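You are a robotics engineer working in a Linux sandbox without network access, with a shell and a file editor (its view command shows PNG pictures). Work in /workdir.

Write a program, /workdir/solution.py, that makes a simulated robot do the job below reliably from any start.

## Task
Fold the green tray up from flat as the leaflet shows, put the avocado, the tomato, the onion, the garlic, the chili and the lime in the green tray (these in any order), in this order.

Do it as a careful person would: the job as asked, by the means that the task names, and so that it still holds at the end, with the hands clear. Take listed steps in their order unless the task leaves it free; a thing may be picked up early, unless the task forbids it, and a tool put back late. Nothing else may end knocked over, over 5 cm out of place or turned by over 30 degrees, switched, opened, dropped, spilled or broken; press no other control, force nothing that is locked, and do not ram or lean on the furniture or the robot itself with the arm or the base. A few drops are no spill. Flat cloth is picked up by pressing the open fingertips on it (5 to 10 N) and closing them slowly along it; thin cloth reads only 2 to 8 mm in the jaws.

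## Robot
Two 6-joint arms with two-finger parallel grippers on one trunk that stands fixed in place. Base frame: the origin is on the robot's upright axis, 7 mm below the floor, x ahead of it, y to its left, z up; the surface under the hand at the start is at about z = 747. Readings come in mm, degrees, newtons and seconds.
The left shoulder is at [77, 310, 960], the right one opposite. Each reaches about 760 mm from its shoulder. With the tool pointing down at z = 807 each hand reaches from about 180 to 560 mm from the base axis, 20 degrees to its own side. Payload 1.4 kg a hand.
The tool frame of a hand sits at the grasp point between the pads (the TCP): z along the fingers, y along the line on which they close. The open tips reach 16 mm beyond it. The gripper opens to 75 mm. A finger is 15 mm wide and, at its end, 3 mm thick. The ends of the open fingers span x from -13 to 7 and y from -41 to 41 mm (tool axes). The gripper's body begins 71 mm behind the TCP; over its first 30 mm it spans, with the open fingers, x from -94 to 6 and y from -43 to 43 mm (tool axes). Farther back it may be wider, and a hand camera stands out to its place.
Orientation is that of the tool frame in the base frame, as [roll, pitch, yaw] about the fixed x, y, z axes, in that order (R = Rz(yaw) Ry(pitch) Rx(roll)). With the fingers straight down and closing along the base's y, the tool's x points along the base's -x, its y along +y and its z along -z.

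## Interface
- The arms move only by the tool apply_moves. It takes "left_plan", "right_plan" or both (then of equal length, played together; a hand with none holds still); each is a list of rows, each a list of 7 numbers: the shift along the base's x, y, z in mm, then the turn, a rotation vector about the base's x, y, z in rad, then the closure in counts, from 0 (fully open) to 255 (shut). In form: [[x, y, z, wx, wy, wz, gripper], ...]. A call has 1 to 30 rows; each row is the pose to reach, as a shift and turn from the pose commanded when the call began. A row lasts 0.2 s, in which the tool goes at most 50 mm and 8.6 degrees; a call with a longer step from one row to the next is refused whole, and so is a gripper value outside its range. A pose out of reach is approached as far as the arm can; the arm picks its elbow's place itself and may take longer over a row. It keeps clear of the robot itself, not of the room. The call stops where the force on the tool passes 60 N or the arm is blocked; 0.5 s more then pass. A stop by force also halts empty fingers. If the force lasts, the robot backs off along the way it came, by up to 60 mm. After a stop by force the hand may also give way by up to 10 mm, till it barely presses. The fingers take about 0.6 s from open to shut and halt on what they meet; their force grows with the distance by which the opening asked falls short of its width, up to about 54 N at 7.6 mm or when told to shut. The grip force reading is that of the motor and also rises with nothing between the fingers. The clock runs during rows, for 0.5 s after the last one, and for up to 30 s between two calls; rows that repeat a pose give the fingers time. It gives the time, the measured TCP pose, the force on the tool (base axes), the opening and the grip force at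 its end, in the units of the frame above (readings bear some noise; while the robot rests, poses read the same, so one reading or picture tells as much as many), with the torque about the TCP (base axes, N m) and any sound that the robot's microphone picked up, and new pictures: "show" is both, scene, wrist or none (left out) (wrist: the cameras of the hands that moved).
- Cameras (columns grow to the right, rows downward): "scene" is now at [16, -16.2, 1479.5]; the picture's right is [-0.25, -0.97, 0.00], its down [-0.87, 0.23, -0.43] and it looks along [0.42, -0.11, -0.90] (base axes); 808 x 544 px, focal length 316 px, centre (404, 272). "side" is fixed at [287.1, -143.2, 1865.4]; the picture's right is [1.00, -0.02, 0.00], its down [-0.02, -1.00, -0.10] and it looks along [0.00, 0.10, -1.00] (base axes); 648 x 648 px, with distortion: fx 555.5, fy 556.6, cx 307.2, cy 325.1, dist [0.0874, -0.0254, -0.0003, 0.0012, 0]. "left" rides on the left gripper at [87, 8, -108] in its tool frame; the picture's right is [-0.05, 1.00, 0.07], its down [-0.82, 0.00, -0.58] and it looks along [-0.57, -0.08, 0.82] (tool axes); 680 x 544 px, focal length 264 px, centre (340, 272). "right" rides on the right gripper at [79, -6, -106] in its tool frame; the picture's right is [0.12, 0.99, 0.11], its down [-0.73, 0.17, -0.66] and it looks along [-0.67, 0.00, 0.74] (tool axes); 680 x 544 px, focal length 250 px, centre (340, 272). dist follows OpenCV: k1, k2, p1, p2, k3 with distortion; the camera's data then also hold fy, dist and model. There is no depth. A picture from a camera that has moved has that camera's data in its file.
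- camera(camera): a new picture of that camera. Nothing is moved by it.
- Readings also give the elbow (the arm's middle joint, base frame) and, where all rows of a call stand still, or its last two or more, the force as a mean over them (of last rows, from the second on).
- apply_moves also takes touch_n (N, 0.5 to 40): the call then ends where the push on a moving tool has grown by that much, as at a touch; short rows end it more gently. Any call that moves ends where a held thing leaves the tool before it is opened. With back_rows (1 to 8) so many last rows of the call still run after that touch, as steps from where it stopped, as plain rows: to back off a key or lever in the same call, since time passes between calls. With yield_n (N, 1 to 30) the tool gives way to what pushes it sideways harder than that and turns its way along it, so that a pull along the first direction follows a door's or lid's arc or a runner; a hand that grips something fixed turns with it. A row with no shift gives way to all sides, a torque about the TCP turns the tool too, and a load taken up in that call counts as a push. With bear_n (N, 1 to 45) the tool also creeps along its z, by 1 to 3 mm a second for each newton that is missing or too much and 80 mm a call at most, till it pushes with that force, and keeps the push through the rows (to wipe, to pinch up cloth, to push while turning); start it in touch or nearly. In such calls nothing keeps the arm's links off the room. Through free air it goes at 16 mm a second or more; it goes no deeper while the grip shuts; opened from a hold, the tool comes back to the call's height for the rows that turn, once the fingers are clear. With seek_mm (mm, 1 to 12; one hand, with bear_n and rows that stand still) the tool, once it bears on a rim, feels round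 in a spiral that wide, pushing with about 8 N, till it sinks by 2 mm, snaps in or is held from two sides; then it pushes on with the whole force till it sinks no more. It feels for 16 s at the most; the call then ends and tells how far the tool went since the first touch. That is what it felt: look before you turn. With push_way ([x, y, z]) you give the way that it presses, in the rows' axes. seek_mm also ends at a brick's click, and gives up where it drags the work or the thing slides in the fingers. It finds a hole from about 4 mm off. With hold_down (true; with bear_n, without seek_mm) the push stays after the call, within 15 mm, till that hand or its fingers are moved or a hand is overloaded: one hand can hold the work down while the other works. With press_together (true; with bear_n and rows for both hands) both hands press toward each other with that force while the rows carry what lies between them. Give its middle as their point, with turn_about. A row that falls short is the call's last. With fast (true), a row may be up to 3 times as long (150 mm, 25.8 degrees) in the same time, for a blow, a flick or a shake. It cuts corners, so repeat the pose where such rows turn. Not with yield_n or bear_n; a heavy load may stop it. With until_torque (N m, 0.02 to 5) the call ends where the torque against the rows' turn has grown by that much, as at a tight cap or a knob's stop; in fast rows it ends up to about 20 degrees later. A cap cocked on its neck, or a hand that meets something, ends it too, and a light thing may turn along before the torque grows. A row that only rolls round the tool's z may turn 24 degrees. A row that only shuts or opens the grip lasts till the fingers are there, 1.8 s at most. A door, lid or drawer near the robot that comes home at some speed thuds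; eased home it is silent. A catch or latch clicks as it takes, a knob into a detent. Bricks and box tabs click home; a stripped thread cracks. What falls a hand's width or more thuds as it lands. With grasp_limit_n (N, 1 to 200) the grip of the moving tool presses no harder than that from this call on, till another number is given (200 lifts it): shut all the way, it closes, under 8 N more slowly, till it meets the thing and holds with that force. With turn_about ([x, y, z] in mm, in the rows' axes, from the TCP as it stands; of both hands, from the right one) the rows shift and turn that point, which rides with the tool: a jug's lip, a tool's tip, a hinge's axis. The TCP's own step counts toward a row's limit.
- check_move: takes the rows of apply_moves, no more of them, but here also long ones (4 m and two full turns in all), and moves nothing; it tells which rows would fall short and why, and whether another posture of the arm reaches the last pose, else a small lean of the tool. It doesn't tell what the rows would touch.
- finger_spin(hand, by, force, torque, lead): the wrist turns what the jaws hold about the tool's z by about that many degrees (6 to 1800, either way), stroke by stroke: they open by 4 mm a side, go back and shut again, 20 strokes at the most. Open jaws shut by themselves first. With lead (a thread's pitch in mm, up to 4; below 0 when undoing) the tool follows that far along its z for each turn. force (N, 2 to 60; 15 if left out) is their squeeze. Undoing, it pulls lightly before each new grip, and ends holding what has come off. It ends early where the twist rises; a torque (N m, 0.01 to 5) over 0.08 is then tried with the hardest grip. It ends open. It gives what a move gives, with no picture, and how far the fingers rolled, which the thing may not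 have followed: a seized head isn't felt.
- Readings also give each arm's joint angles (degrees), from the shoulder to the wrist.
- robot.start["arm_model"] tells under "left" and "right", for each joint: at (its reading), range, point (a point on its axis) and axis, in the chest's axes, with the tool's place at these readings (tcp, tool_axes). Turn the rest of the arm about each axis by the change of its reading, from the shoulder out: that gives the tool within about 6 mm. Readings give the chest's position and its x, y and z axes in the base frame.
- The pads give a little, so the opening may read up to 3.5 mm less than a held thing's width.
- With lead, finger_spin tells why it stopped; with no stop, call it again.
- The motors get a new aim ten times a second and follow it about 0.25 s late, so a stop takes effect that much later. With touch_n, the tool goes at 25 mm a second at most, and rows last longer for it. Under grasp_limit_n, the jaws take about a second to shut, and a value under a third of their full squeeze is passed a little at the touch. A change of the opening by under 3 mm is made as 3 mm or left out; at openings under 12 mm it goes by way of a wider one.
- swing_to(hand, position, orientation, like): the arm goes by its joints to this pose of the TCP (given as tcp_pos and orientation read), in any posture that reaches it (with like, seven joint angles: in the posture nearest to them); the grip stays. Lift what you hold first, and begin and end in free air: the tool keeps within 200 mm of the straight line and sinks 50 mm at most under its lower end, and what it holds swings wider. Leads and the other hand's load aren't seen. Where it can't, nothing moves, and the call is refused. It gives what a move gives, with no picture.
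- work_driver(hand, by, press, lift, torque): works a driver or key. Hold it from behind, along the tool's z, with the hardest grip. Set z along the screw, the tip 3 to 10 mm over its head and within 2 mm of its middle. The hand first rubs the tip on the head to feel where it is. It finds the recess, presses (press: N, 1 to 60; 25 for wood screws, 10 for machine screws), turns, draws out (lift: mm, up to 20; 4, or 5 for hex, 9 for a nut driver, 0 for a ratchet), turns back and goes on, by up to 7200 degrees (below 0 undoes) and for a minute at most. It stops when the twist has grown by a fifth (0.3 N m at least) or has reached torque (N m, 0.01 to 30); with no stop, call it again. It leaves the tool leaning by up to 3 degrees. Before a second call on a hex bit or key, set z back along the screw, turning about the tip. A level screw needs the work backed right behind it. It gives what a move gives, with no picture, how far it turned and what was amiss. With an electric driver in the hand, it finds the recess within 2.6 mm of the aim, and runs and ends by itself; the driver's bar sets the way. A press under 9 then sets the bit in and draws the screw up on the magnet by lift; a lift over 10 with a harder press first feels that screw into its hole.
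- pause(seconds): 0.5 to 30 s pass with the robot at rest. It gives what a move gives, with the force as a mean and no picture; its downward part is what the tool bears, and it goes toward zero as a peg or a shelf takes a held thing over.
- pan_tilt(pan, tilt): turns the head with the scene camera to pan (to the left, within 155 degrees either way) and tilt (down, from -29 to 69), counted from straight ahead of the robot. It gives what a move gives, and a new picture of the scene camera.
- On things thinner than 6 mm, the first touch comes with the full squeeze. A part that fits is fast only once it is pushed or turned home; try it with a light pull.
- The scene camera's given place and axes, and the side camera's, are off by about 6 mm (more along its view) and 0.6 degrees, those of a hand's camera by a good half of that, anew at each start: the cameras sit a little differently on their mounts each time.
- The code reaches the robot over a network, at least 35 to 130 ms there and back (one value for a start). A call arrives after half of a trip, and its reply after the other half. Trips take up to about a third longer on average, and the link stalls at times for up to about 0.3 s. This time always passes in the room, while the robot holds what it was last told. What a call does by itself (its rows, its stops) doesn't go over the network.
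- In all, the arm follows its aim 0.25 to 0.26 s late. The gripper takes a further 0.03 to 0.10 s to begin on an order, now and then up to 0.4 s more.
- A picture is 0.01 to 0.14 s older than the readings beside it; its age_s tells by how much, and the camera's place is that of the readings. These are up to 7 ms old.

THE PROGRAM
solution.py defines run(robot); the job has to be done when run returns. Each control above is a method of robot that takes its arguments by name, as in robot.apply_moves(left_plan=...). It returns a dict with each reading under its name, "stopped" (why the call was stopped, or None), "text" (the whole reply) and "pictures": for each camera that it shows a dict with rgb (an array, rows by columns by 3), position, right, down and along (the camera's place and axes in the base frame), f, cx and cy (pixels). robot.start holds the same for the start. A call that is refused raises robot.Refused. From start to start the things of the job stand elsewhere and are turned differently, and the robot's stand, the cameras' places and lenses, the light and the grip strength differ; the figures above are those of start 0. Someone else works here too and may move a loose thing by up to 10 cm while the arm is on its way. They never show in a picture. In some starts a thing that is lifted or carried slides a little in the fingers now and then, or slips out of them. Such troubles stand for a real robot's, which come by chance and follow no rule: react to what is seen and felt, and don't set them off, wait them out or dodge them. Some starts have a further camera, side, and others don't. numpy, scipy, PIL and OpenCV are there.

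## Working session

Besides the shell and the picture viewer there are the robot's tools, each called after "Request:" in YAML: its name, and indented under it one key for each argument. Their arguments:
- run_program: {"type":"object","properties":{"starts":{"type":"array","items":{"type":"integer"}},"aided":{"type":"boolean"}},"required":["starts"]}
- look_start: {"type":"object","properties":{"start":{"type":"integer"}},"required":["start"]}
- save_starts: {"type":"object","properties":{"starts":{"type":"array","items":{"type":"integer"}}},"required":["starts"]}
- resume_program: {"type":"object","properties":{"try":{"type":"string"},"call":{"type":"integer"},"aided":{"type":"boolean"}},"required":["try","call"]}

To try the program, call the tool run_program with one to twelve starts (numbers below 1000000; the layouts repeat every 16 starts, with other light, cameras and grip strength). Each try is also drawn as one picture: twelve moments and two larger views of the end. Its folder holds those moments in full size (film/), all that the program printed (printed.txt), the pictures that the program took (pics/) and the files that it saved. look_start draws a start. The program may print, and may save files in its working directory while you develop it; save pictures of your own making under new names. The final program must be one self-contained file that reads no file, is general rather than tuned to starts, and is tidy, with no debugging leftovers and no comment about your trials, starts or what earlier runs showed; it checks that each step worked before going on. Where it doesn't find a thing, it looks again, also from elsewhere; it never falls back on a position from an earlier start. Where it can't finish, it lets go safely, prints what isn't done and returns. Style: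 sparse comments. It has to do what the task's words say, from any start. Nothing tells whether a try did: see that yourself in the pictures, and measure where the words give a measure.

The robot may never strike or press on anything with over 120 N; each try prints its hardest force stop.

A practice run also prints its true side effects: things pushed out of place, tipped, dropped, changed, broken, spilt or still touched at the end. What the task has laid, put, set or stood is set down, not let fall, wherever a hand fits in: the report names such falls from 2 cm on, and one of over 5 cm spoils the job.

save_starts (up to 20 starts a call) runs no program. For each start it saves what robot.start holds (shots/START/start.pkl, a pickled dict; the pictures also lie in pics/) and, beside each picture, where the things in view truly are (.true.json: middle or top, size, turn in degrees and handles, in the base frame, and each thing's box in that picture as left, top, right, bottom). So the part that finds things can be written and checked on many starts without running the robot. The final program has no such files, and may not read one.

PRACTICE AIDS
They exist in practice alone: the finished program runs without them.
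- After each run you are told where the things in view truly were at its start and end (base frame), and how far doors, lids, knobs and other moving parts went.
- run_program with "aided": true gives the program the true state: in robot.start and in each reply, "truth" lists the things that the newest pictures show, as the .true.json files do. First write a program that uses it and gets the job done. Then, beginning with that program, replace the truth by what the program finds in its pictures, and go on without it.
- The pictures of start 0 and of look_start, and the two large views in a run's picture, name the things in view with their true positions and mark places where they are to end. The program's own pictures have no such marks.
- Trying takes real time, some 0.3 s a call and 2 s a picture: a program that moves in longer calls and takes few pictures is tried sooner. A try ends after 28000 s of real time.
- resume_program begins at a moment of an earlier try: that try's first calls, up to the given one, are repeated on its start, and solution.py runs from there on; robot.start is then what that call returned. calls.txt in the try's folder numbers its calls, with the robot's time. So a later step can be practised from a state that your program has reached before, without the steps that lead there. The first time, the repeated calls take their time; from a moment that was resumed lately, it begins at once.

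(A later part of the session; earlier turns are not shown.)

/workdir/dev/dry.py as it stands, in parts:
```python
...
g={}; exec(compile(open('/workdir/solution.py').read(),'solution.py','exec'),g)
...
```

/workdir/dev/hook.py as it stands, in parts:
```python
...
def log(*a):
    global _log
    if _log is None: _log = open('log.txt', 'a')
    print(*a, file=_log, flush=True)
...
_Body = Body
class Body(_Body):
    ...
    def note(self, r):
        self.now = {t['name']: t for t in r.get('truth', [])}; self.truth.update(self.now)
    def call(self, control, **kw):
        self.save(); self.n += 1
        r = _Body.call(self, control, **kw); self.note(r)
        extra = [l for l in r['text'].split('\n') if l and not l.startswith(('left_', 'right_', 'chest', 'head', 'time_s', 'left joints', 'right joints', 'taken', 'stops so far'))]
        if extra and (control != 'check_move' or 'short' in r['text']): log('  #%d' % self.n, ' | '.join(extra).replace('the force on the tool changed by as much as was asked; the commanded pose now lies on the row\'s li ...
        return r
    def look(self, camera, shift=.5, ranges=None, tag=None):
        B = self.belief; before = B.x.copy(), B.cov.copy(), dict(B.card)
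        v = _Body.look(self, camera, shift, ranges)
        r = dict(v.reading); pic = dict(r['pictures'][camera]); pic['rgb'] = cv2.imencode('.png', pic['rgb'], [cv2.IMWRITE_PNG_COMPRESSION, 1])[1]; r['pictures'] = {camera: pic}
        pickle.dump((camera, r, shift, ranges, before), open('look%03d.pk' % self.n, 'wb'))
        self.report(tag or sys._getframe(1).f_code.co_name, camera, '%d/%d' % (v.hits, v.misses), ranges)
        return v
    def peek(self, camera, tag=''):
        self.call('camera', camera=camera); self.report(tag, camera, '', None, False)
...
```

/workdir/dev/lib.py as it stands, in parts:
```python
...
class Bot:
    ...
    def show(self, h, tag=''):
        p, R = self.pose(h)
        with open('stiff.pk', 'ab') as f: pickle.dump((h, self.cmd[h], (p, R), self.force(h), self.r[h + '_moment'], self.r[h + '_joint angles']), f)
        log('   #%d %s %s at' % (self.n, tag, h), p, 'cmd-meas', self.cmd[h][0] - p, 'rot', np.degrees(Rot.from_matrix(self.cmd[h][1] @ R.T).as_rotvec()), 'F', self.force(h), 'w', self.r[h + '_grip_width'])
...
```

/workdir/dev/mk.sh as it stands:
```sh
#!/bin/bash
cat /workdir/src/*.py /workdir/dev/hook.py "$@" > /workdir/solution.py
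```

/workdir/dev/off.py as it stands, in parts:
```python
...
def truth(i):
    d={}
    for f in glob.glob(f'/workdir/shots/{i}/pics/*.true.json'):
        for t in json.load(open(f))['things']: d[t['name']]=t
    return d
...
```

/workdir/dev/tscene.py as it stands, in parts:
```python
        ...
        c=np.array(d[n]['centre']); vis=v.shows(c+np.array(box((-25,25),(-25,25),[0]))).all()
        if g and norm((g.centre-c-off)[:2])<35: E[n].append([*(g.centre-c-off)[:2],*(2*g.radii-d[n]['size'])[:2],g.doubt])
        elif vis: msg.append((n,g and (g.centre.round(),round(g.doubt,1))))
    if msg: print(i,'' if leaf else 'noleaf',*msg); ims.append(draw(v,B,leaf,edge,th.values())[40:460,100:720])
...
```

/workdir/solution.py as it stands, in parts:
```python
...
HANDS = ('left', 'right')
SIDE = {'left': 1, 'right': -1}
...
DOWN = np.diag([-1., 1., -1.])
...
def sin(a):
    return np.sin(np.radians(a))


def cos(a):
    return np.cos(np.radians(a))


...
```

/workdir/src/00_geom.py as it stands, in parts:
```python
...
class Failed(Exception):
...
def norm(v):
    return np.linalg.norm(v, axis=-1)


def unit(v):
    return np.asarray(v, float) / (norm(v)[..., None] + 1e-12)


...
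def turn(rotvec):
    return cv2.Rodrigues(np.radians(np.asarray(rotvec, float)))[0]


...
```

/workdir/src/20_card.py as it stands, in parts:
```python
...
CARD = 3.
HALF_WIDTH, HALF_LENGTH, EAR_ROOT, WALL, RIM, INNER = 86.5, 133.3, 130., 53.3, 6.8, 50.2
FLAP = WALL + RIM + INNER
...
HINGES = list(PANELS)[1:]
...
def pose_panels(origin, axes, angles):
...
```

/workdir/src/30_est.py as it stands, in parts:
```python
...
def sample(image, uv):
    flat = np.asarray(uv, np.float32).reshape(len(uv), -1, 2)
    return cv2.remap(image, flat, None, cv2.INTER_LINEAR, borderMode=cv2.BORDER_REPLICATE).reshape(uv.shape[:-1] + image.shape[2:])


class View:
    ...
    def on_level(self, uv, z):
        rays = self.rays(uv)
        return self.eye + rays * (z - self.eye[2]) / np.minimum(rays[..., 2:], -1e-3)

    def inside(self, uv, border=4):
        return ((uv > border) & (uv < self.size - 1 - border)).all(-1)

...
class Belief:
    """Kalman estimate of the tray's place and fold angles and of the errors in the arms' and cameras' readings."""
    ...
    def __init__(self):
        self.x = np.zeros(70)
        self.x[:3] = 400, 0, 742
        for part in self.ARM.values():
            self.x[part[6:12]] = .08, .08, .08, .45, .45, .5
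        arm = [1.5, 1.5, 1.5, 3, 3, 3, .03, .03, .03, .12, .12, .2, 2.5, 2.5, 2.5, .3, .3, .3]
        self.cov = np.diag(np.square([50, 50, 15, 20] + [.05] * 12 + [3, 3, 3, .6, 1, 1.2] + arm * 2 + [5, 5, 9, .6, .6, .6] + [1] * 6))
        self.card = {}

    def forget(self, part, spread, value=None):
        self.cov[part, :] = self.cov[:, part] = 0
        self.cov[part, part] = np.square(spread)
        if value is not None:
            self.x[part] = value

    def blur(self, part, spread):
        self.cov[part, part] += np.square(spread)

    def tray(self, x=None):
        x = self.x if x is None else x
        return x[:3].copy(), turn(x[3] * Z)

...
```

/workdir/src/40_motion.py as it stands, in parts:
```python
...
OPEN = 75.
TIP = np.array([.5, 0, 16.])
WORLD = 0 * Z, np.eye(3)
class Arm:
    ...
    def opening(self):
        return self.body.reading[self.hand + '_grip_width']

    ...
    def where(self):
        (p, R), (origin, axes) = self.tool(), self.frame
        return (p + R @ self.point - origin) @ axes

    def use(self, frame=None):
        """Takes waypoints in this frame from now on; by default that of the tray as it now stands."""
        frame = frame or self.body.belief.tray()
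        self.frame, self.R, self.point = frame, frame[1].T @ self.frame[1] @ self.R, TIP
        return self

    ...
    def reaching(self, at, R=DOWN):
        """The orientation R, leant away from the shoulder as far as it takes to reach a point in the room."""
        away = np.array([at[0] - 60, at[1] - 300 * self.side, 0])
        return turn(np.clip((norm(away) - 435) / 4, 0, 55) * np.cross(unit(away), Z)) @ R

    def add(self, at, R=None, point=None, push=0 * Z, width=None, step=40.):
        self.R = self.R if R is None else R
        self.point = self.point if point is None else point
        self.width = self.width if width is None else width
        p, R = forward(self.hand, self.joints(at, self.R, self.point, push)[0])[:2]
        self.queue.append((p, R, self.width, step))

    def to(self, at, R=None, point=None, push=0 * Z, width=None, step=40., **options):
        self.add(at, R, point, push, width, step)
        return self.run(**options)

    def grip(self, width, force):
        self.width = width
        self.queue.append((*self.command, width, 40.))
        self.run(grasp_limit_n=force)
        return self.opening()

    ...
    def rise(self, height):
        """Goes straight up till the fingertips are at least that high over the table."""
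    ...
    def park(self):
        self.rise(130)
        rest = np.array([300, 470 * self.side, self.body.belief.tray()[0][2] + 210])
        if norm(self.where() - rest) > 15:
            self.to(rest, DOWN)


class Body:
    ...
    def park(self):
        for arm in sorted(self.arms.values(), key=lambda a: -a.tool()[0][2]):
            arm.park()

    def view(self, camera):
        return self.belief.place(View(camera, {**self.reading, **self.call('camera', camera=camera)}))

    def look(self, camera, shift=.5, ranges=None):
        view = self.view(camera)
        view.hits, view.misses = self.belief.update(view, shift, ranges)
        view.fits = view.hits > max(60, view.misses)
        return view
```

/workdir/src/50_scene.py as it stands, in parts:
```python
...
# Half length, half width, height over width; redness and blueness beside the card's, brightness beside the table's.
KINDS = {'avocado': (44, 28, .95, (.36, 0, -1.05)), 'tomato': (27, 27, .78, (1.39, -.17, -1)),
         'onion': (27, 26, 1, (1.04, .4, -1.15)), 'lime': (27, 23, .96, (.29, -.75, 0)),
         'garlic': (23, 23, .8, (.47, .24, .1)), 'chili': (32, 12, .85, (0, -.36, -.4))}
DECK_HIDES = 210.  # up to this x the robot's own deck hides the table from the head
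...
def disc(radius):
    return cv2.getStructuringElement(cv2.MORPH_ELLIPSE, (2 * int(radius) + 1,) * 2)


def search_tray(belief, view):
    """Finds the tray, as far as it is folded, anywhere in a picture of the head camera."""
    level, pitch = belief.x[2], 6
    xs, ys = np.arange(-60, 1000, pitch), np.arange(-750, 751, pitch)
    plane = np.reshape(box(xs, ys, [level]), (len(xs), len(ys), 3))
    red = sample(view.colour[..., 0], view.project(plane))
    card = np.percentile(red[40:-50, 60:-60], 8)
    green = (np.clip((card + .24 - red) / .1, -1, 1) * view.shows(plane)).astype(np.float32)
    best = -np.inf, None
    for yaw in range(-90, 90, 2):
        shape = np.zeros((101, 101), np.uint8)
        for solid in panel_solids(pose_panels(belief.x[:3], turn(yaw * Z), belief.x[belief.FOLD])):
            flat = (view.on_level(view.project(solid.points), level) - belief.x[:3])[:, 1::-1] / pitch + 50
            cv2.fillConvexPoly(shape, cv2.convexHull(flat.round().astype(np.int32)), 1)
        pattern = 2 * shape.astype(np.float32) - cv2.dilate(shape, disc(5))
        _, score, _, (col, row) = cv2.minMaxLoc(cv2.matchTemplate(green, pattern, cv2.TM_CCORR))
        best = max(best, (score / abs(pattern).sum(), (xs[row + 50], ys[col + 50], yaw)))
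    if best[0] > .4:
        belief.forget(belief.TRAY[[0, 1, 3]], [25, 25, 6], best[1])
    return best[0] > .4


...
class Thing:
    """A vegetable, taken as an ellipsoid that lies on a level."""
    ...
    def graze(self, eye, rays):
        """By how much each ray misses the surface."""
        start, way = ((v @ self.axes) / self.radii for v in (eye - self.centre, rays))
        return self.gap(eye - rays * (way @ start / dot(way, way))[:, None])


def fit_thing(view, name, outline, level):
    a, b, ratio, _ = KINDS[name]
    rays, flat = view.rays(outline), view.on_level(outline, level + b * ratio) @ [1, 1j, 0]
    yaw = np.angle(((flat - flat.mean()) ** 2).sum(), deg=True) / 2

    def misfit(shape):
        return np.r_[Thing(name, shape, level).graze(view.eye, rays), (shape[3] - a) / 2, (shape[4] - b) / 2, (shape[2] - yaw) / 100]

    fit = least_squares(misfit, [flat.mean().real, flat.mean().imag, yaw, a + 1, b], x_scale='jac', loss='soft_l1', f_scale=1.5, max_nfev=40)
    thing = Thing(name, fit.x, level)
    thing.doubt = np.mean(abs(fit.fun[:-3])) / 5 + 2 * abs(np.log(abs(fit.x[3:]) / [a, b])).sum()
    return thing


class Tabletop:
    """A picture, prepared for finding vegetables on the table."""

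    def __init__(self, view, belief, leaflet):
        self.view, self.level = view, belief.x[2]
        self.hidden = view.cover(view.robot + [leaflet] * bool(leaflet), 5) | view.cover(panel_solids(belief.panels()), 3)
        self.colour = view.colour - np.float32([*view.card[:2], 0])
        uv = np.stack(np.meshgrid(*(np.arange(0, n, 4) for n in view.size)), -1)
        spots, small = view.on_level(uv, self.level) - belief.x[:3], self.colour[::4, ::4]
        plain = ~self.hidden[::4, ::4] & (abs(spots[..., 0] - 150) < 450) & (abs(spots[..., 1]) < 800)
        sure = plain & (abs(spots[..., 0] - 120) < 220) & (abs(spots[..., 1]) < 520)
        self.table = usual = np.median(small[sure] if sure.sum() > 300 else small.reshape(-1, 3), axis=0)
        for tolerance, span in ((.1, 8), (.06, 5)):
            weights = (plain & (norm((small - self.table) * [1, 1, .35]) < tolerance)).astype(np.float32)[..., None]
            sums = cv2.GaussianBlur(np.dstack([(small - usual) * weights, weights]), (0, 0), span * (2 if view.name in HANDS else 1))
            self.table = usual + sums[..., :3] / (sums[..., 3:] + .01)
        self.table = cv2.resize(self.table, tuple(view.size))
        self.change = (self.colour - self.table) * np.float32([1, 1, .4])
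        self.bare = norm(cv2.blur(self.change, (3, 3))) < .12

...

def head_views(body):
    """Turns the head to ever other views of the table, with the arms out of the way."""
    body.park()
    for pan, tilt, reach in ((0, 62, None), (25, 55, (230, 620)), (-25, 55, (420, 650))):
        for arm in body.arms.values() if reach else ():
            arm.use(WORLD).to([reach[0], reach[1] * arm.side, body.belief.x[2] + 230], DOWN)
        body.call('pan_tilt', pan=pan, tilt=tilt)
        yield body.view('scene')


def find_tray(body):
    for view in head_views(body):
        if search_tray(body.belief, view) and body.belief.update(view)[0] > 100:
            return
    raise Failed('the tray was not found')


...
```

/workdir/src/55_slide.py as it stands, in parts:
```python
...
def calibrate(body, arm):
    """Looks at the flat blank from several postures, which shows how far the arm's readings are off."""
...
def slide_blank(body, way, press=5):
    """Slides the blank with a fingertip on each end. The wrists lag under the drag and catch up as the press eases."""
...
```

```bash
cd /workdir && python3 - <<'EOF'
s=open('src/50_scene.py').read()
a=s.index("def fit_thing"); b=s.index("class Tabletop")
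s=s[:a]+'''def fit_thing(view, name, outline, middle, level):
    a, b, ratio, _ = KINDS[name]
    rays, at = view.rays(outline), view.on_level(middle, level + b * ratio)
    yaw = np.angle((((view.on_level(outline, at[2]) - at) @ [1, 1j, 0]) ** 2).sum(), deg=True) / 2

    def thing(shape):
        return Thing(name, [*shape[:3], *np.exp(shape[3:]) * [a, b]], level)

    def misfit(shape):
        return np.r_[np.arcsinh(thing(shape).graze(view.eye, rays) / 1.5), 14 * shape[3:], 25 * (shape[3] - shape[4]), (shape[2] - yaw) / 100]

    fit = least_squares(misfit, [*at[:2], yaw, .02, 0], x_scale=[1, 1, 5, .03, .03], max_nfev=30)
    return thing(fit.x), np.mean(abs(fit.fun[:-4])) / 2 + 2 * abs(fit.x[3:]).sum()


'''+s[b:]
a=s.index("        self.change = "); b=s.index("def head_views")
s=s[:a]+'''        change = self.colour - self.table
        self.colour = np.maximum(self.colour - self.table * np.float32(Z), np.float32([-9, -.8, -1.3]))
        self.bare = norm(cv2.blur(change, (3, 3)) * [1, 1, .3]) < .12
        self.bold = norm(change * [1, 1, .3]) > .21
        self.pale = (cv2.blur(change @ np.float32([0, 1.4, .6]), (3, 3)) > .07) & (change[..., 2] > -.5)
        self.grain = 3 if view.name in HANDS else 1
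        self.likeliest = unlikeness(cv2.GaussianBlur(self.colour, (0, 0), self.grain))[..., 1:].argmin(-1) + 1

    def find(self, name):
        view, (a, b), kind = self.view, KINDS[name][:2], list(KINDS).index(name)
        stands_out = (self.pale if name == 'garlic' else self.bold) & ~self.hidden
        core = (stands_out & ((self.likeliest == kind) | (name == 'garlic'))).astype(np.uint8)
        core = cv2.morphologyEx(cv2.morphologyEx(core, cv2.MORPH_CLOSE, disc(self.grain)), cv2.MORPH_OPEN, disc(self.grain))
        found = [(None, 2.5)]
        for contour in cv2.findContours(core | cv2.dilate(core, disc(2)) & stands_out, cv2.RETR_EXTERNAL, cv2.CHAIN_APPROX_NONE)[0]:
            outline = contour[::max(1, len(contour) // 50), 0]
            middle = outline.mean(0)
            at, outward = view.on_level(middle, self.level + b), unit(outline - middle)
            scale = view.f / ((at - view.eye) @ view.axes[:, 2])
            if not (.2 < cv2.contourArea(contour) / (np.pi * a * b * scale ** 2) < 4 and 120 < at[0] < 950 and abs(at[1]) < 900):
                continue
            beside, ring = (tuple(np.clip(outline + r * outward + .5, 0, view.size - 1).astype(int).T[::-1]) for r in (2.5, 14 * scale))
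            free = view.inside(outline) & ~self.hidden[beside] & ~self.bold[beside]
            bare = (self.bare[ring] & ~self.hidden[ring]).sum() / max((~self.hidden[ring]).sum(), 1)
            if free.mean() > .3 and bare > .35:
                thing, doubt = fit_thing(view, name, (outline + .3 * outward)[free], middle, self.level)
                colour = np.median(sample(self.colour, (outline + middle) / 2), axis=0)
                found.append((thing, doubt + 1 - bare + 1.5 * unlikeness(colour)[kind]))
        return min(found, key=lambda f: f[1])[0]


'''+s[b:]
s=s.replace("""KINDS = {'avocado': (44, 28, .95, (.36, 0, -1.05)), 'tomato': (27, 27, .78, (1.39, -.17, -1)),
         'onion': (27, 26, 1, (1.04, .4, -1.15)), 'lime': (27, 23, .96, (.29, -.75, 0)),
         'garlic': (23, 23, .8, (.47, .24, .1)), 'chili'""","""KINDS = {'garlic': (23, 23, .8, (.47, .24, .1)), 'avocado': (44, 28, .95, (.36, 0, -1.05)),
         'tomato': (27, 27, .78, (1.35, -.25, -1)), 'onion': (26, 26, 1, (1.04, .4, -1.15)),
         'lime': (27, 23, .96, (.29, -.7, 0)), 'chili'""")
s=s.replace("""def search_tray""","""def unlikeness(colours):
    return np.stack([norm((colours - np.float32(kind[3])) * np.float32([1, .7, .4])) for kind in KINDS.values()], -1)


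def search_tray""")
open('src/50_scene.py','w').write(s)
s=open('src/30_est.py').read()
s=s.replace("[5, 5, 9, .6, .6, .6]","[6, 6, 9, .9, .6, .6]")
open('src/30_est.py','w').write(s)
EOF
sed -i 's/,g.doubt\])/])/; s/(g.centre.round(),round(g.doubt,1))/g.centre.round()/' dev/tscene.py
cat > src/60_fold.py <<'EOF'
# ---------------------------------------------------------------- folding

def leaning_out(arm, angle):
    return turn(-angle * arm.side * X) @ arm.sideways


def at_end(arm, inward, height):
    """A point on the tray's middle line, given from the fold of the end wall on the arm's side."""
    return np.array([0, arm.side * (HALF_LENGTH - inward), height])


def inspect(body, arm, ranges, shift=4):
    """Looks along the tray from beyond its end, where the walls, the ears and the end flap all show."""
    for attempt in range(3):
        if attempt:
            find_tray(body)
        arm.rise(105)
        arm.use().to([0, arm.side * 170, 110], leaning_out(arm, 15))
        if body.look(arm.hand, shift, ranges).fits:
            return
    raise Failed('the tray does not look as it should')


def hold_down(body, arm):
    """Keeps the tray in place with a fingertip on its floor."""
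    spot = np.array([0, arm.side * 85, CARD])
    if norm(arm.use().where() - spot) > 25:
        body.arms[-arm.side].park()
        inspect(body, arm, {})
        arm.use().to(spot + 100 * Z, leaning_out(arm, 22), width=0, grasp_limit_n=10)
        arm.to(spot + 12 * Z)
        arm.to(spot - Z, step=6)
        arm.to(spot, push=-30 * Z, step=8)


def pinch_wall(body, arm, sx):
    """Starts a long wall: one fingertip holds the floor down while the other finger levers the wall's edge up."""
    inward, y, rest = -sx * arm.sideways[0, 1] * Y, 70 * arm.side, body.belief.angle('wall', sx)
    roll, squeeze, press, foot = (18, 22, 38, 68) if rest < 6 else (30, 24, 38, 68) if rest < 17 else (40, 30, 32, 74)

    def rolled(angle):
        return turn(-sx * angle * Y) @ arm.sideways

    arm.use().add([sx * (foot + 39.5), y, 70], rolled(-2.3), width=OPEN)
    arm.to([sx * (foot + 39.5), y, 10])
    body.look(arm.hand)
    arm.use().to([sx * (foot + 39.5), y, 0], step=5)
    arm.to([sx * (foot + 17.5), y, 2.4], point=TIP + 22 * inward, push=-press * Z, step=8)
    width = arm.grip(0, squeeze)
    pivot, push = np.array([sx * (foot + (OPEN - width) / 2), y, CARD]), np.array([-sx * .18, 0, -1]) * press
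    if width > 20:
        for angle in np.linspace(0, roll, 6):
            arm.add(pivot, rolled(angle), TIP + (width / 2 + 2) * inward, push, step=8)
        arm.run()
        pivot[0] = sx * min(abs(pivot[0]) + width - arm.opening(), 84)
        for angle in np.linspace(roll, 8, 4):
            arm.add(pivot, rolled(angle), TIP + (arm.opening() / 2 + 2) * inward, -press * angle / roll / 2 * Z, step=15)
    arm.to(pivot, step=15)
    arm.to(pivot + 5 * Z, width=OPEN)
    arm.add([sx * 108, y, 25], rolled(0), TIP)
    arm.to([sx * 108, y, 100])
    inspect(body, arm, {('wall', sx): (0, 85)}, 6)


def crease_wall(body, arm, sx, far):
    """Folds a started wall far over and holds it there, so that it springs back to nearly upright."""
    belief, y = body.belief, arm.side * 97
    rest = belief.angle('wall', sx)

    def behind(angle):
        return np.array([sx * (HALF_WIDTH + 42 * cos(angle) + 5 * sin(angle)), y, 1.5 + 42 * sin(angle) - 3 * cos(angle)])

    def under_edge(angle, gap):
        return np.array([sx * (HALF_WIDTH + WALL * cos(angle) + gap), y, WALL * sin(angle) - 14])

    arm.rise(85)
    arm.use().to([*under_edge(rest, 14)[:2], 85], leaning_out(arm, 15 * (sx > 0)), width=0, grasp_limit_n=10)
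    arm.add(under_edge(rest, 14), step=20)
    for angle in np.arange(rest, 80, 10):
        arm.add(under_edge(angle, 5), push=-4 * sx * X, step=8)
    for angle in np.linspace(90, far, 7):
        arm.add(behind(angle), push=8 * np.array([-sx * sin(angle), 0, cos(angle)]), step=10)
    arm.to(behind(far), push=np.array([-sx * 8, 0, -20]), step=8)
    arm.to(behind(far - 6), push=np.array([-sx * 5, 0, -8]), step=8)
    body.call('pause', seconds=10)
    for angle in np.linspace(far - 6, 60, 6):
        arm.add(behind(angle), step=15)
    arm.to(behind(60) + 50 * Z)
    inspect(body, arm, {('wall', sx): (10, 110), ('ear', sx, arm.side): (-45, 5), ('ear', sx, -arm.side): (-20, 0)})


def fold_ear(body, arm, sx, far):
    """Sweeps an ear well past square, so that it stays turned in."""
    wall, rest = body.belief.angle('wall', sx), body.belief.angle('ear', sx, arm.side)

    def behind(angle, along=52, up=24):
        return np.array([sx * (HALF_WIDTH + up * cos(wall) - along * sin(angle) * sin(wall)), arm.side * (EAR_ROOT + along * cos(angle)),
                         1.5 + up * sin(wall) + along * sin(angle) * cos(wall)])

    arm.rise(90)
    arm.use().to([*behind(rest - 25)[:2], 90], leaning_out(arm, 20), width=0, grasp_limit_n=10)
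    arm.add(behind(rest - 25) + 8 * Z, step=20)
    for angle in np.linspace(rest - 10, far, 11):
        arm.add(behind(angle), step=10)
    for angle in np.linspace(far, 40, 7):
        arm.add(behind(angle), step=15)
    arm.to([*behind(40)[:2], 95])
    inspect(body, arm, {('ear', sx, arm.side): (-20, 100)})


def lift_flap(body, arm, far):
    """Lifts an end flap by the hold of a finger's pad on its edge, till it keeps a bend."""
    sy = arm.side
    arm.rise(95)
    arm.use().to(at_end(arm, -122, 95), turn(-8 * sy * X) @ DOWN, TIP + 18 * sy * Y, width=36)
    arm.to(at_end(arm, -120, 25))
    body.look(arm.hand, 1)
    arm.use().to(at_end(arm, -117, 8), point=TIP + 18 * sy * Y)
    arm.to(at_end(arm, -117, -2), step=5)
    arm.add(at_end(arm, -FLAP, -1), push=-7 * sy * Y, step=8)
    arm.add(at_end(arm, -FLAP, 8), push=-7 * sy * Y, step=2)
    for angle in np.linspace(12, far, 5):
        radius = FLAP - angle / 16
        arm.add(at_end(arm, -radius * cos(angle), radius * sin(angle)), push=np.array([0, -5 * sy, 1.5]), step=5)
    arm.run()
    for angle, radius in ((36, 110), (24, 112), (20, 125)):
        arm.add(at_end(arm, -radius * cos(angle), radius * sin(angle)), step=10)
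    arm.run()
    inspect(body, arm, {('outer', sy): (0, 70), ('rim', sy): (-5, 15)})


def roll_over(body, arm):
    """Sweeps the flap up and over the ears with the back of a finger, and ends with the jaws astride the double wall."""
    sy = arm.side

    def sweep(inward, height, width, push):
        arm.add(at_end(arm, inward, height), DOWN, TIP - sy * (width / 2 + 1.5) * Y, np.array([0, -sy * push[0], push[1]]), width, 6)

    p, R = pose_panels(0 * Z, np.eye(3), body.belief.x[Belief.FOLD])['inner', sy]
    _, y, z = p + R @ at_end(arm, 14 - FLAP, -12)
    start = (HALF_LENGTH - sy * y, z) if z > 45 else (-120, 5)
    arm.rise(110)
    arm.use().to(at_end(arm, start[0], 115), DOWN, width=0, grasp_limit_n=200)
    arm.add(at_end(arm, start[0], start[1] + 20), step=20)
    sweep(*start, 0, (0, 0))
    for inward, height, width, push in ((-108, 5, 0, (4, 0)), (-99, 27, 0, (4, 1)), (-87, 46, 0, (4, 1)), (-72, 63, 0, (4, 1)),
                                        (-54, 76, 0, (4, 1)), (-26, 79, 0, (4, 0)), (0, 82, 0, (4, 0)), (20, 80, 25, (4, 0)),
                                        (34, 72, 46, (3, -2))):
        if inward > start[0]:
            sweep(inward, min(height, max(z - 4, 64)) if z > 45 else height, width, push)
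    for inward, height, width, down in ((38, 60, 50, 4), (38, 50, 49, 4), (36, 42, 45, 4), (32, 34, 36, 4), (26, 27, 28, 4),
                                        (30, 20, 33, 1), (30, 10, 33, 1)):
        sweep(inward, height, width, (0, -down))
        arm.run()


def lock_tabs(body, arm):
    """Squeezes the double wall till its tabs stand over their slots, lets them sink in and presses them home."""
    def rock(inward, height):
        for angle in (6, -6, 0):  # rocking lets the inner wall creep along the pad
            arm.add(at_end(arm, inward, height), turn(angle * Y) @ DOWN, step=5)
        arm.run()

    arm.to(at_end(arm, 13, 11), point=TIP, step=6)
    for _ in range(5):
        arm.to(at_end(arm, 6, 11), width=0, step=2, grasp_limit_n=200)
        rock(4, 12)
        if arm.opening() < 10.5:
            break
        arm.grip(arm.opening() + 4, 200)
    arm.grip(0, 10)
    rock(3.4, 4)
    arm.to(at_end(arm, 3.4, 8), step=6)
    arm.grip(40, 200)
    arm.to(at_end(arm, 3.4, 110))
    inspect(body, arm, {('outer', arm.side): (0, 100), ('rim', arm.side): (0, 110), ('inner', arm.side): (0, 120),
                        ('ear', 1, arm.side): (75, 100), ('ear', -1, arm.side): (75, 100)})
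    if body.belief.angle('outer', arm.side) > 78:
        arm.use().to(at_end(arm, 5, 80), arm.sideways, width=0, grasp_limit_n=10)
        arm.to(at_end(arm, 5, 59), step=6)
        for force in (8, 16, 26):
            arm.to(at_end(arm, 5, 57), push=-force * Z, step=6)
        arm.to(at_end(arm, 5, 57), step=6)
        arm.to(at_end(arm, 5, 90))


def until(done, steps, trouble):
    """Yields one step after another while the work is not done."""
    for step in steps:
        if done():
            return
        yield step
    if not done():
        raise Failed(trouble)


def raise_walls(body, near, far):
    angle = body.belief.angle
    for sx, arm in ((1, near), (-1, far)):
        body.arms[-arm.side].park()
        inspect(body, arm, {})
        for _ in until(lambda: angle('wall', sx) > 32, range(9), 'a long wall would not come up'):
            pinch_wall(body, arm, sx)
    for sx in (1, -1):
        for depth in until(lambda: angle('wall', sx) > 79, (146, 149, 152, 156), 'a long wall does not stay up'):
            hold_down(body, far)
            crease_wall(body, near, sx, depth)


def tuck_ears(body, arm):
    hold_down(body, body.arms[-arm.side])
    inspect(body, arm, {('ear', sx, arm.side): (-45, 100) for sx in (1, -1)})
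    for sx in (1, -1):
        for depth in until(lambda: body.belief.angle('ear', sx, arm.side) > 50, (132, 140, 148), 'an ear does not stay in'):
            hold_down(body, body.arms[-arm.side])
            fold_ear(body, arm, sx, depth)


def close_end(body, arm):
    belief, sy, clicks = body.belief, arm.side, body.clicks
    for _ in until(lambda: body.clicks >= clicks + 2, range(4), 'the tabs of the %s end did not click home' % arm.hand):
        hold_down(body, body.arms[-sy])
        if belief.angle('outer', sy) > 78:
            arm.use().to(at_end(arm, 13, 90), DOWN, width=44)
        else:
            tuck_ears(body, arm)
            for height in until(lambda: belief.angle('outer', sy) > 6.5, (48, 52, 55, 58), 'an end flap would not come up'):
                hold_down(body, body.arms[-sy])
                lift_flap(body, arm, height)
            hold_down(body, body.arms[-sy])
            roll_over(body, arm)
        lock_tabs(body, arm)
    shut = [HINGES.index(name) for name in (('outer', sy), ('rim', sy), ('inner', sy), ('ear', 1, sy), ('ear', -1, sy))]
    belief.forget(Belief.FOLD[shut], 1, 90)


def lay_ready(body):
    for _ in range(4):
        survey(body, KINDS)
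        way, hindering = plan_slide(body)
        if len(way) <= 2:
            return
        slide_blank(body, way)


def fold_tray(body):
    find_tray(body)
    for arm in body.arms.values():
        calibrate(body, arm)
    lay_ready(body)
    origin, axes = body.belief.tray()
    near, far = sorted(body.arms.values(), key=lambda a: norm((origin + axes @ [140, 90 * a.side, 0])[:2] - [60, 300 * a.side]))
    raise_walls(body, near, far)
    tuck_ears(body, near)
    for arm in (far, near):
        close_end(body, arm)
    body.park()


EOF
python3 - <<'EOF'
s=open('/workdir/dev/hook.py').read()
s=s.replace("tag or sys._getframe(1).f_code.co_name,","tag or (lambda f: f.f_back.f_code.co_name if f.f_code.co_name == 'inspect' else '~' + f.f_code.co_name)(sys._getframe(1)),")
s=s.replace("""        r = _Body.call(self, control, **kw); self.note(r)
""","""        r = _Body.call(self, control, **kw); self.note(r)
        if control == 'apply_moves':
            f = sys._getframe(1)
            while f.f_code.co_name in ('run', 'to', 'grip', 'run_both') and f.f_back.f_code.co_name != '<module>': f = f.f_back
            with open('moves.txt', 'a') as fh:
                for h in HANDS:
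                    if h + '_plan' in kw: a = self.arms[SIDE[h]]; print('#%d' % self.n, f.f_code.co_name, h[0], a.where().round().astype(int), 'w%.1f' % a.opening(), 'g%.0f' % r[h + '_gripper_force'], a.force().round().astype(int), file=fh)
""")
s=s.replace("""    def peek(self""","""    def view(self, camera):
        v = _Body.view(self, camera); B = self.belief
        if sys._getframe(1).f_code.co_name != 'look':
            r = dict(v.reading); pic = dict(r['pictures'][camera]); pic['rgb'] = cv2.imencode('.png', pic['rgb'], [cv2.IMWRITE_PNG_COMPRESSION, 1])[1]; r['pictures'] = {camera: pic}
            pickle.dump((camera, r, 3, None, (B.x.copy(), B.cov.copy(), dict(B.card))), open('view%03d.pk' % self.n, 'wb'))
        return v
    def peek(self""")
s+='''
_survey, _plan_slide = survey, plan_slide
def survey(body, *a, **k):
    r = _survey(body, *a, **k); t = body.truth.get('green tray'); off = body.belief.x[:3] - t['centre'] + 1.5 * Z if t else 0 * Z
    log('#%d survey T' % body.n, body.belief.x[:4].round(), 'off', off.round(), '' if body.leaflet else 'NOLEAF', 'edge%.0f' % body.table_edge[1], *[n[0] + str((g.centre - off - (body.truth[n]['centre'] if n in body.truth else 0))[:2].round().astype(int)) for n, g in body.things.items()]); return r
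def plan_slide(body):
    r = _plan_slide(body); log('  plan', r[0][0].round(), r[0][-1].round(), r[1]); return r
'''
open('/workdir/dev/hook.py','w').write(s)
EOF
cat > dev/lg.sh <<'EOF'
#!/bin/bash
cat ${1:-$(/workdir/dev/last.sh)}/log.txt | grep -v " ~calibrate \| ~pinch_wall \| ~lift_flap \| ~slide_blank [sl]" | sed 's/\.0,/,/g; s/\.0\]/]/g; s/\. / /g; s/\.\]/]/g; s/  */ /g; s/\[ /[/g; s/ (the readings are.*//; s/the force on the tool passed its limit at//; s/the arm would meet//; s/ tip\[-*[0-9] -*1[67][0-9] 1[01][0-9]\].*//' | cut -c1-150 | head -${2:-70}
EOF
cat > dev/e32.py <<'EOF'
def run(robot):
    body=Body(robot)
    try: fold_tray(body)
    except Failed as e: log('FAILED',e); print(e)
    survey(body,KINDS)
    for n,t in body.things.items():
        arm=body.arms[1 if t.centre[1]>body.belief.x[1] else -1]; R=arm.reaching(t.centre); arm.rise(120)
        at=t.centre-110*R[:,2]; at[2]=max(at[2],body.belief.x[2]+110); arm.use(WORLD).to(at,arm.reaching(at),width=OPEN); body.view(arm.hand)
    body.park()
EOF
dev/mk.sh dev/e32.py && python3 dev/dry.py 17; tail -3 /tmp/dry/log.txt; python3 dev/tscene.py "range(32)" | grep -v "s 0:"
```

```text
the tabs of the left end did not click home
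dry ok
#376 lock_tabs l 200/0 lb94(0) Lo75(0) Lt82(0) Li90(0) lf94(0) rf64(0) T[388 -78 742   2] tip[  0 170 110] w75 F[0 0 0]
FAILED the tabs of the left end did not click home
#382 survey T [388. -78. 742.   2.] off [-58. -89.  -2.]  edge256 g[53 86] a[55 90] t[49 91] o[49 92] l[58 88] c[56 87]
1  ('garlic', array([249., 487., 763.]))
19  ('avocado', array([ 374., -525.,  767.]))
21  ('tomato', array([ 798., -312.,  752.]))
25  ('tray', np.True_, array([26.6, -4.5, -5.9]), (np.int64(497), np.int64(31)))
27  ('tray', np.True_, array([26.5, -2.8, -2.5]), (np.int64(467), np.int64(36)))
28 noleaf ('avocado', array([ 551., -339.,  764.]))
avocado 24 [-2.4  0.6 -5.5 -1.3] [4.8 5.5 6.9 2.1] [13.6 10.7 15.7  4.8]
lime 27 [-0.6  1.1  2.9  2.5] [2.9 2.5 2.2 1.3] [9.6 8.1 6.5 5.2]
chili 28 [ -1.1   0.9 -21.3  -2.7] [3.  2.4 3.1 1.1] [ 8.3  6.7 27.2  5. ]
tomato 22 [ 0.  -1.4  4.5  2.1] [3.1 1.6 2.2 1.3] [8.1 5.8 9.6 5.2]
onion 26 [-3.   0.6 -1.5 -1.9] [2.7 1.4 1.2 1. ] [9.1 3.1 3.6 3.9]
garlic 28 [ 1.3 -2.4 -3.9 -4.2] [4.8 3.4 3.7 3.9] [16.9 12.5 11.5 13.2]
```

Request:
run_program:
  starts: [16,7,11,4]
  aided: true

```text
start 16: the program ran to its end; ended at 313 s after 187 calls; force stops 0; side effects: none; picture: runs/058_start16/film.png
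truly, at the start (base frame, mm): green tray middle [370.0, -15.0, 748.0], turned -85.0 degrees; avocado middle [597.0, 242.0, 775.0], turned 74.0 degrees; green tray inside top [374.0, -14.0, 750.0], turned -85.0 degrees; tomato middle [350.0, -342.0, 767.0], turned -90.0 degrees; onion middle [455.0, -477.0, 772.0], turned -125.0 degrees; garlic middle [223.0, -307.0, 768.0], turned -151.0 degrees; chili middle [387.0, 342.0, 758.0], turned -102.0 degrees; lime middle [492.0, 311.0, 770.0], turned 25.0 degrees; green tray right front ear middle [272.0, -192.0, 748.0], turned to 0.0 degrees (shut 90.0, open 0.0); green tray right outer wall middle [383.0, -174.0, 748.0], turned to 0.0 degrees (shut 90.0, open 0.0); green tray right wall top middle [385.0, -204.0, 748.0], turned to 0.0 degrees (shut 90.0, open 0.0); green tray front wall middle [257.0, -24.0, 748.0], turned to 0.0 degrees (shut 90.0, open 0.0); green tray right inner wall middle [388.0, -233.0, 748.0], turned to 0.0 degrees (shut 90.0, open 0.0); green tray right back ear middle [495.0, -174.0, 748.0], turned to 0.0 degrees (shut 90.0, open 0.0); green tray back wall middle [482.0, -5.0, 748.0], turned to 0.0 degrees (shut 90.0, open 0.0); green tray left inner wall middle [352.0, 204.0, 748.0], turned to 0.0 degrees (shut 90.0, open 0.0)
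truly, at the end (base frame, mm): green tray middle [252.0, -25.0, 748.0], turned -98.0 degrees; avocado middle [597.0, 242.0, 775.0], turned 74.0 degrees; green tray inside top [256.0, -26.0, 750.0], turned -98.0 degrees; tomato middle [350.0, -342.0, 767.0], turned -90.0 degrees; onion middle [455.0, -477.0, 772.0], turned -125.0 degrees; garlic middle [223.0, -307.0, 768.0], turned -151.0 degrees; chili middle [387.0, 342.0, 758.0], turned -102.0 degrees; lime middle [492.0, 311.0, 770.0], turned 25.0 degrees; green tray right inner wall middle [223.0, -242.0, 748.0], turned to 0.0 degrees (shut 90.0, open 0.0); green tray right back ear middle [340.0, -208.0, 748.0], turned to 0.0 degrees (shut 90.0, open 0.0); green tray right wall top middle [227.0, -213.0, 748.0], turned to -0.1 degrees (shut 90.0, open 0.0); green tray left inner wall middle [282.0, 192.0, 749.0], turned to 0.0 degrees (shut 90.0, open 0.0); green tray right outer wall middle [231.0, -184.0, 748.0], turned to 0.0 degrees (shut 90.0, open 0.0); green tray left wall top middle [278.0, 163.0, 749.0], turned to -0.0 degrees (shut 90.0, open 0.0); green tray left outer wall middle [274.0, 133.0, 748.0], turned to 0.2 degrees (shut 90.0, open 0.0); green tray left front ear middle [164.0, 157.0, 749.0], turned to 0.1 degrees (shut 90.0, open 0.0)
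truly, parts that move: green tray right front ear turns from 90 (shut) to 0 (open) degrees: 0 at the start, 0 to 0 on the way, 0 at the end; green tray right outer wall turns from 90 (shut) to 0 (open) degrees: 0 at the start, 0 to 0 on the way, 0 at the end; green tray right wall top turns from 90 (shut) to 0 (open) degrees: 0 at the start, -0.1 to 0 on the way, -0.1 at the end; green tray front wall turns from 90 (shut) to 0 (open) degrees: 0 at the start, 0 to 0.8 on the way, 0.8 at the end; green tray right inner wall turns from 90 (shut) to 0 (open) degrees: 0 at the start, 0 to 0 on the way, 0 at the end; green tray right back ear turns from 90 (shut) to 0 (open) degrees: 0 at the start, 0 to 0.1 on the way, 0 at the end; green tray back wall turns from 90 (shut) to 0 (open) degrees: 0 at the start, -0.2 to 11.6 on the way, -0 at the end; green tray left inner wall turns from 90 (shut) to 0 (open) degrees: 0 at the start, 0 to 0 on the way, 0 at the end
a long wall would not come up

start 7: the program ran to its end; ended at 273 s after 181 calls; force stops 0; side effects: none; picture: runs/058_start7/film.png
truly, at the start (base frame, mm): green tray middle [497.0, -57.0, 742.0], turned -93.0 degrees; avocado middle [633.0, 425.0, 768.0], turned -23.0 degrees; green tray inside top [501.0, -58.0, 743.0], turned -93.0 degrees; tomato middle [533.0, -403.0, 761.0], turned -107.0 degrees; onion middle [358.0, -442.0, 767.0], turned -68.0 degrees; garlic middle [367.0, -357.0, 762.0], turned -166.0 degrees; chili middle [453.0, 284.0, 751.0], turned 117.0 degrees; lime middle [572.0, 285.0, 763.0], turned 24.0 degrees; green tray right front ear middle [376.0, -220.0, 742.0], turned to 0.0 degrees (shut 90.0, open 0.0); green tray front wall middle [384.0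, -51.0, 742.0], turned to 0.0 degrees (shut 90.0, open 0.0); green tray right outer wall middle [488.0, -217.0, 742.0], turned to 0.0 degrees (shut 90.0, open 0.0); green tray right wall top middle [486.0, -247.0, 742.0], turned to 0.0 degrees (shut 90.0, open 0.0); green tray right inner wall middle [484.0, -276.0, 742.0], turned to 0.0 degrees (shut 90.0, open 0.0); green tray left front ear middle [395.0, 118.0, 742.0], turned to 0.0 degrees (shut 90.0, open 0.0); green tray right back ear middle [599.0, -233.0, 742.0], turned to 0.0 degrees (shut 90.0, open 0.0); green tray left outer wall middle [506.0, 102.0, 742.0], turned to 0.0 degrees (shut 90.0, open 0.0)
truly, at the end (base frame, mm): green tray middle [529.0, -75.0, 742.0], turned -82.0 degrees; avocado middle [633.0, 425.0, 768.0], turned -23.0 degrees; green tray inside top [533.0, -75.0, 743.0], turned -82.0 degrees; tomato middle [533.0, -403.0, 761.0], turned -107.0 degrees; onion middle [358.0, -442.0, 767.0], turned -68.0 degrees; garlic middle [367.0, -357.0, 762.0], turned -166.0 degrees; chili middle [453.0, 284.0, 751.0], turned 117.0 degrees; lime middle [572.0, 285.0, 763.0], turned 24.0 degrees; green tray right front ear middle [443.0, -259.0, 742.0], turned to -0.0 degrees (shut 90.0, open 0.0); green tray right inner wall middle [560.0, -292.0, 742.0], turned to -0.0 degrees (shut 90.0, open 0.0); green tray right wall top middle [556.0, -263.0, 742.0], turned to -0.0 degrees (shut 90.0, open 0.0); green tray right outer wall middle [552.0, -234.0, 742.0], turned to 0.0 degrees (shut 90.0, open 0.0); green tray left inner wall middle [497.0, 142.0, 742.0], turned to 0.0 degrees (shut 90.0, open 0.0)
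truly, parts that move: green tray right front ear turns from 90 (shut) to 0 (open) degrees: 0 at the start, 0 to 0 on the way, -0 at the end; green tray front wall turns from 90 (shut) to 0 (open) degrees: 0 at the start, 0 to 0.1 on the way, 0 at the end; green tray right outer wall turns from 90 (shut) to 0 (open) degrees: 0 at the start, 0 to 0.1 on the way, 0 at the end; green tray right wall top turns from 90 (shut) to 0 (open) degrees: 0 at the start, 0 to 0 on the way, -0 at the end; green tray right inner wall turns from 90 (shut) to 0 (open) degrees: 0 at the start, 0 to 0 on the way, -0 at the end; green tray left front ear turns from 90 (shut) to 0 (open) degrees: 0 at the start, 0 to 0 on the way, 0 at the end; green tray right back ear turns from 90 (shut) to 0 (open) degrees: 0 at the start, 0 to 0.1 on the way, 0.1 at the end; green tray left outer wall turns from 90 (shut) to 0 (open) degrees: 0 at the start, 0 to 0 on the way, 0 at the end
a long wall would not come up

start 11: the program ran to its end; ended at 276 s after 163 calls; force stops 1, the hardest at 67 N; side effects: gk lime on the floor; picture: runs/058_start11/film.png
truly, at the start (base frame, mm): green tray middle [491.0, -193.0, 741.0], turned -112.0 degrees; avocado middle [617.0, 340.0, 766.0], turned -32.0 degrees; green tray inside top [495.0, -195.0, 743.0], turned -112.0 degrees; tomato middle [658.0, -465.0, 759.0], turned -143.0 degrees; onion middle [430.0, -574.0, 765.0], turned -21.0 degrees; garlic middle [320.0, -458.0, 761.0], turned -77.0 degrees; chili middle [595.0, 117.0, 750.0], turned -97.0 degrees; lime middle [513.0, 175.0, 763.0], turned -7.0 degrees; green tray right front ear middle [323.0, -307.0, 741.0], turned to 0.0 degrees (shut 90.0, open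 0.0); green tray front wall middle [386.0, -150.0, 741.0], turned to 0.0 degrees (shut 90.0, open 0.0); green tray right outer wall middle [430.0, -341.0, 741.0], turned to 0.0 degrees (shut 90.0, open 0.0); green tray right wall top middle [419.0, -369.0, 741.0], turned to 0.0 degrees (shut 90.0, open 0.0); green tray right inner wall middle [407.0, -396.0, 741.0], turned to 0.0 degrees (shut 90.0, open 0.0); green tray right back ear middle [530.0, -392.0, 741.0], turned to 0.0 degrees (shut 90.0, open 0.0); green tray left front ear middle [452.0, 6.0, 741.0], turned to 0.0 degrees (shut 90.0, open 0.0); green tray back wall middle [595.0, -236.0, 741.0], turned to 0.0 degrees (shut 90.0, open 0.0)
truly, at the end (base frame, mm): green tray middle [363.0, 565.0, 1.0], turned 20.0 degrees; avocado middle [692.0, 394.0, 760.0], turned -91.0 degrees; green tray inside top [362.0, 569.0, 3.0], turned 20.0 degrees; tomato middle [658.0, -465.0, 759.0], turned -143.0 degrees; onion middle [430.0, -574.0, 765.0], turned -21.0 degrees; garlic middle [320.0, -458.0, 761.0], turned -77.0 degrees; chili middle [671.0, 305.0, 750.0], turned -113.0 degrees; lime middle [725.0, 777.0, 22.0], turned 174.0 degrees
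truly, parts that move: green tray right front ear turns from 90 (shut) to 0 (open) degrees: 0 at the start, 0 to 0 on the way, 0 at the end; green tray front wall turns from 90 (shut) to 0 (open) degrees: 0 at the start, 0 to 70.9 on the way, 34 at the end; green tray right outer wall turns from 90 (shut) to 0 (open) degrees: 0 at the start, 0 to 0.8 on the way, 0.8 at the end; green tray right wall top turns from 90 (shut) to 0 (open) degrees: 0 at the start, 0 to 0 on the way, -0 at the end; green tray right inner wall turns from 90 (shut) to 0 (open) degrees: 0 at the start, 0 to 0.1 on the way, -0 at the end; green tray right back ear turns from 90 (shut) to 0 (open) degrees: 0 at the start, 0 to 0 on the way, -0 at the end; green tray left front ear turns from 90 (shut) to 0 (open) degrees: 0 at the start, -0.1 to 0 on the way, -0.1 at the end; green tray back wall turns from 90 (shut) to 0 (open) degrees: 0 at the start, 0 to 65.5 on the way, 34.7 at the end
the left arm was stopped: stopped in row 18 (left hand): the force on the tool passed its limit at 67 N (the readings are from after the stop); the commanded pose is now the measured one

start 4: the program ran to its end; ended at 306 s after 183 calls; force stops 0; side effects: none; picture: runs/058_start4/film.png
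truly, at the start (base frame, mm): green tray middle [331.0, 140.0, 746.0], turned -53.0 degrees; avocado middle [529.0, 498.0, 771.0], turned 78.0 degrees; green tray inside top [335.0, 142.0, 748.0], turned -53.0 degrees; tomato middle [549.0, -182.0, 764.0], turned -92.0 degrees; onion middle [644.0, -305.0, 772.0], turned 61.0 degrees; garlic middle [343.0, -215.0, 766.0], turned -149.0 degrees; chili middle [297.0, 494.0, 756.0], turned 114.0 degrees; lime middle [399.0, 489.0, 768.0], turned -35.0 degrees; green tray right front ear middle [342.0, -63.0, 746.0], turned to 0.0 degrees (shut 90.0, open 0.0); green tray front wall middle [240.0, 72.0, 746.0], turned to 0.0 degrees (shut 90.0, open 0.0); green tray right outer wall middle [427.0, 11.0, 746.0], turned to 0.0 degrees (shut 90.0, open 0.0); green tray right wall top middle [444.0, -13.0, 746.0], turned to 0.0 degrees (shut 90.0, open 0.0); green tray right inner wall middle [462.0, -37.0, 746.0], turned to 0.0 degrees (shut 90.0, open 0.0); green tray left inner wall middle [201.0, 316.0, 746.0], turned to 0.0 degrees (shut 90.0, open 0.0); green tray left back ear middle [320.0, 342.0, 746.0], turned to 0.0 degrees (shut 90.0, open 0.0); green tray left wall top middle [218.0, 292.0, 746.0], turned to 0.0 degrees (shut 90.0, open 0.0)
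truly, at the end (base frame, mm): green tray middle [314.0, 93.0, 746.0], turned -86.0 degrees; avocado middle [529.0, 498.0, 771.0], turned 78.0 degrees; green tray inside top [318.0, 93.0, 748.0], turned -86.0 degrees; tomato middle [549.0, -182.0, 764.0], turned -92.0 degrees; onion middle [644.0, -305.0, 772.0], turned 61.0 degrees; garlic middle [343.0, -215.0, 766.0], turned -149.0 degrees; chili middle [297.0, 494.0, 756.0], turned 114.0 degrees; lime middle [399.0, 489.0, 768.0], turned -35.0 degrees; green tray left inner wall middle [300.0, 312.0, 746.0], turned to -0.0 degrees (shut 90.0, open 0.0); green tray left wall top middle [301.0, 282.0, 746.0], turned to 0.0 degrees (shut 90.0, open 0.0); green tray left outer wall middle [303.0, 252.0, 746.0], turned to 0.0 degrees (shut 90.0, open 0.0); green tray left back ear middle [414.0, 269.0, 748.0], turned to 0.0 degrees (shut 90.0, open 0.0); green tray left front ear middle [191.0, 254.0, 746.0], turned to -0.0 degrees (shut 90.0, open 0.0); green tray right inner wall middle [327.0, -126.0, 746.0], turned to 0.0 degrees (shut 90.0, open 0.0); green tray right wall top middle [326.0, -97.0, 746.0], turned to -0.0 degrees (shut 90.0, open 0.0)
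truly, parts that move: green tray right front ear turns from 90 (shut) to 0 (open) degrees: 0 at the start, 0 to 0 on the way, 0 at the end; green tray front wall turns from 90 (shut) to 0 (open) degrees: 0 at the start, 0 to 0 on the way, 0 at the end; green tray right outer wall turns from 90 (shut) to 0 (open) degrees: 0 at the start, 0 to 0.1 on the way, 0.1 at the end; green tray right wall top turns from 90 (shut) to 0 (open) degrees: 0 at the start, 0 to 0 on the way, -0 at the end; green tray right inner wall turns from 90 (shut) to 0 (open) degrees: 0 at the start, 0 to 0 on the way, 0 at the end; green tray left inner wall turns from 90 (shut) to 0 (open) degrees: 0 at the start, 0 to 0 on the way, -0 at the end; green tray left back ear turns from 90 (shut) to 0 (open) degrees: 0 at the start, 0 to 0 on the way, 0 at the end; green tray left wall top turns from 90 (shut) to 0 (open) degrees: 0 at the start, 0 to 0 on the way, 0 at the end
a long wall would not come up
```

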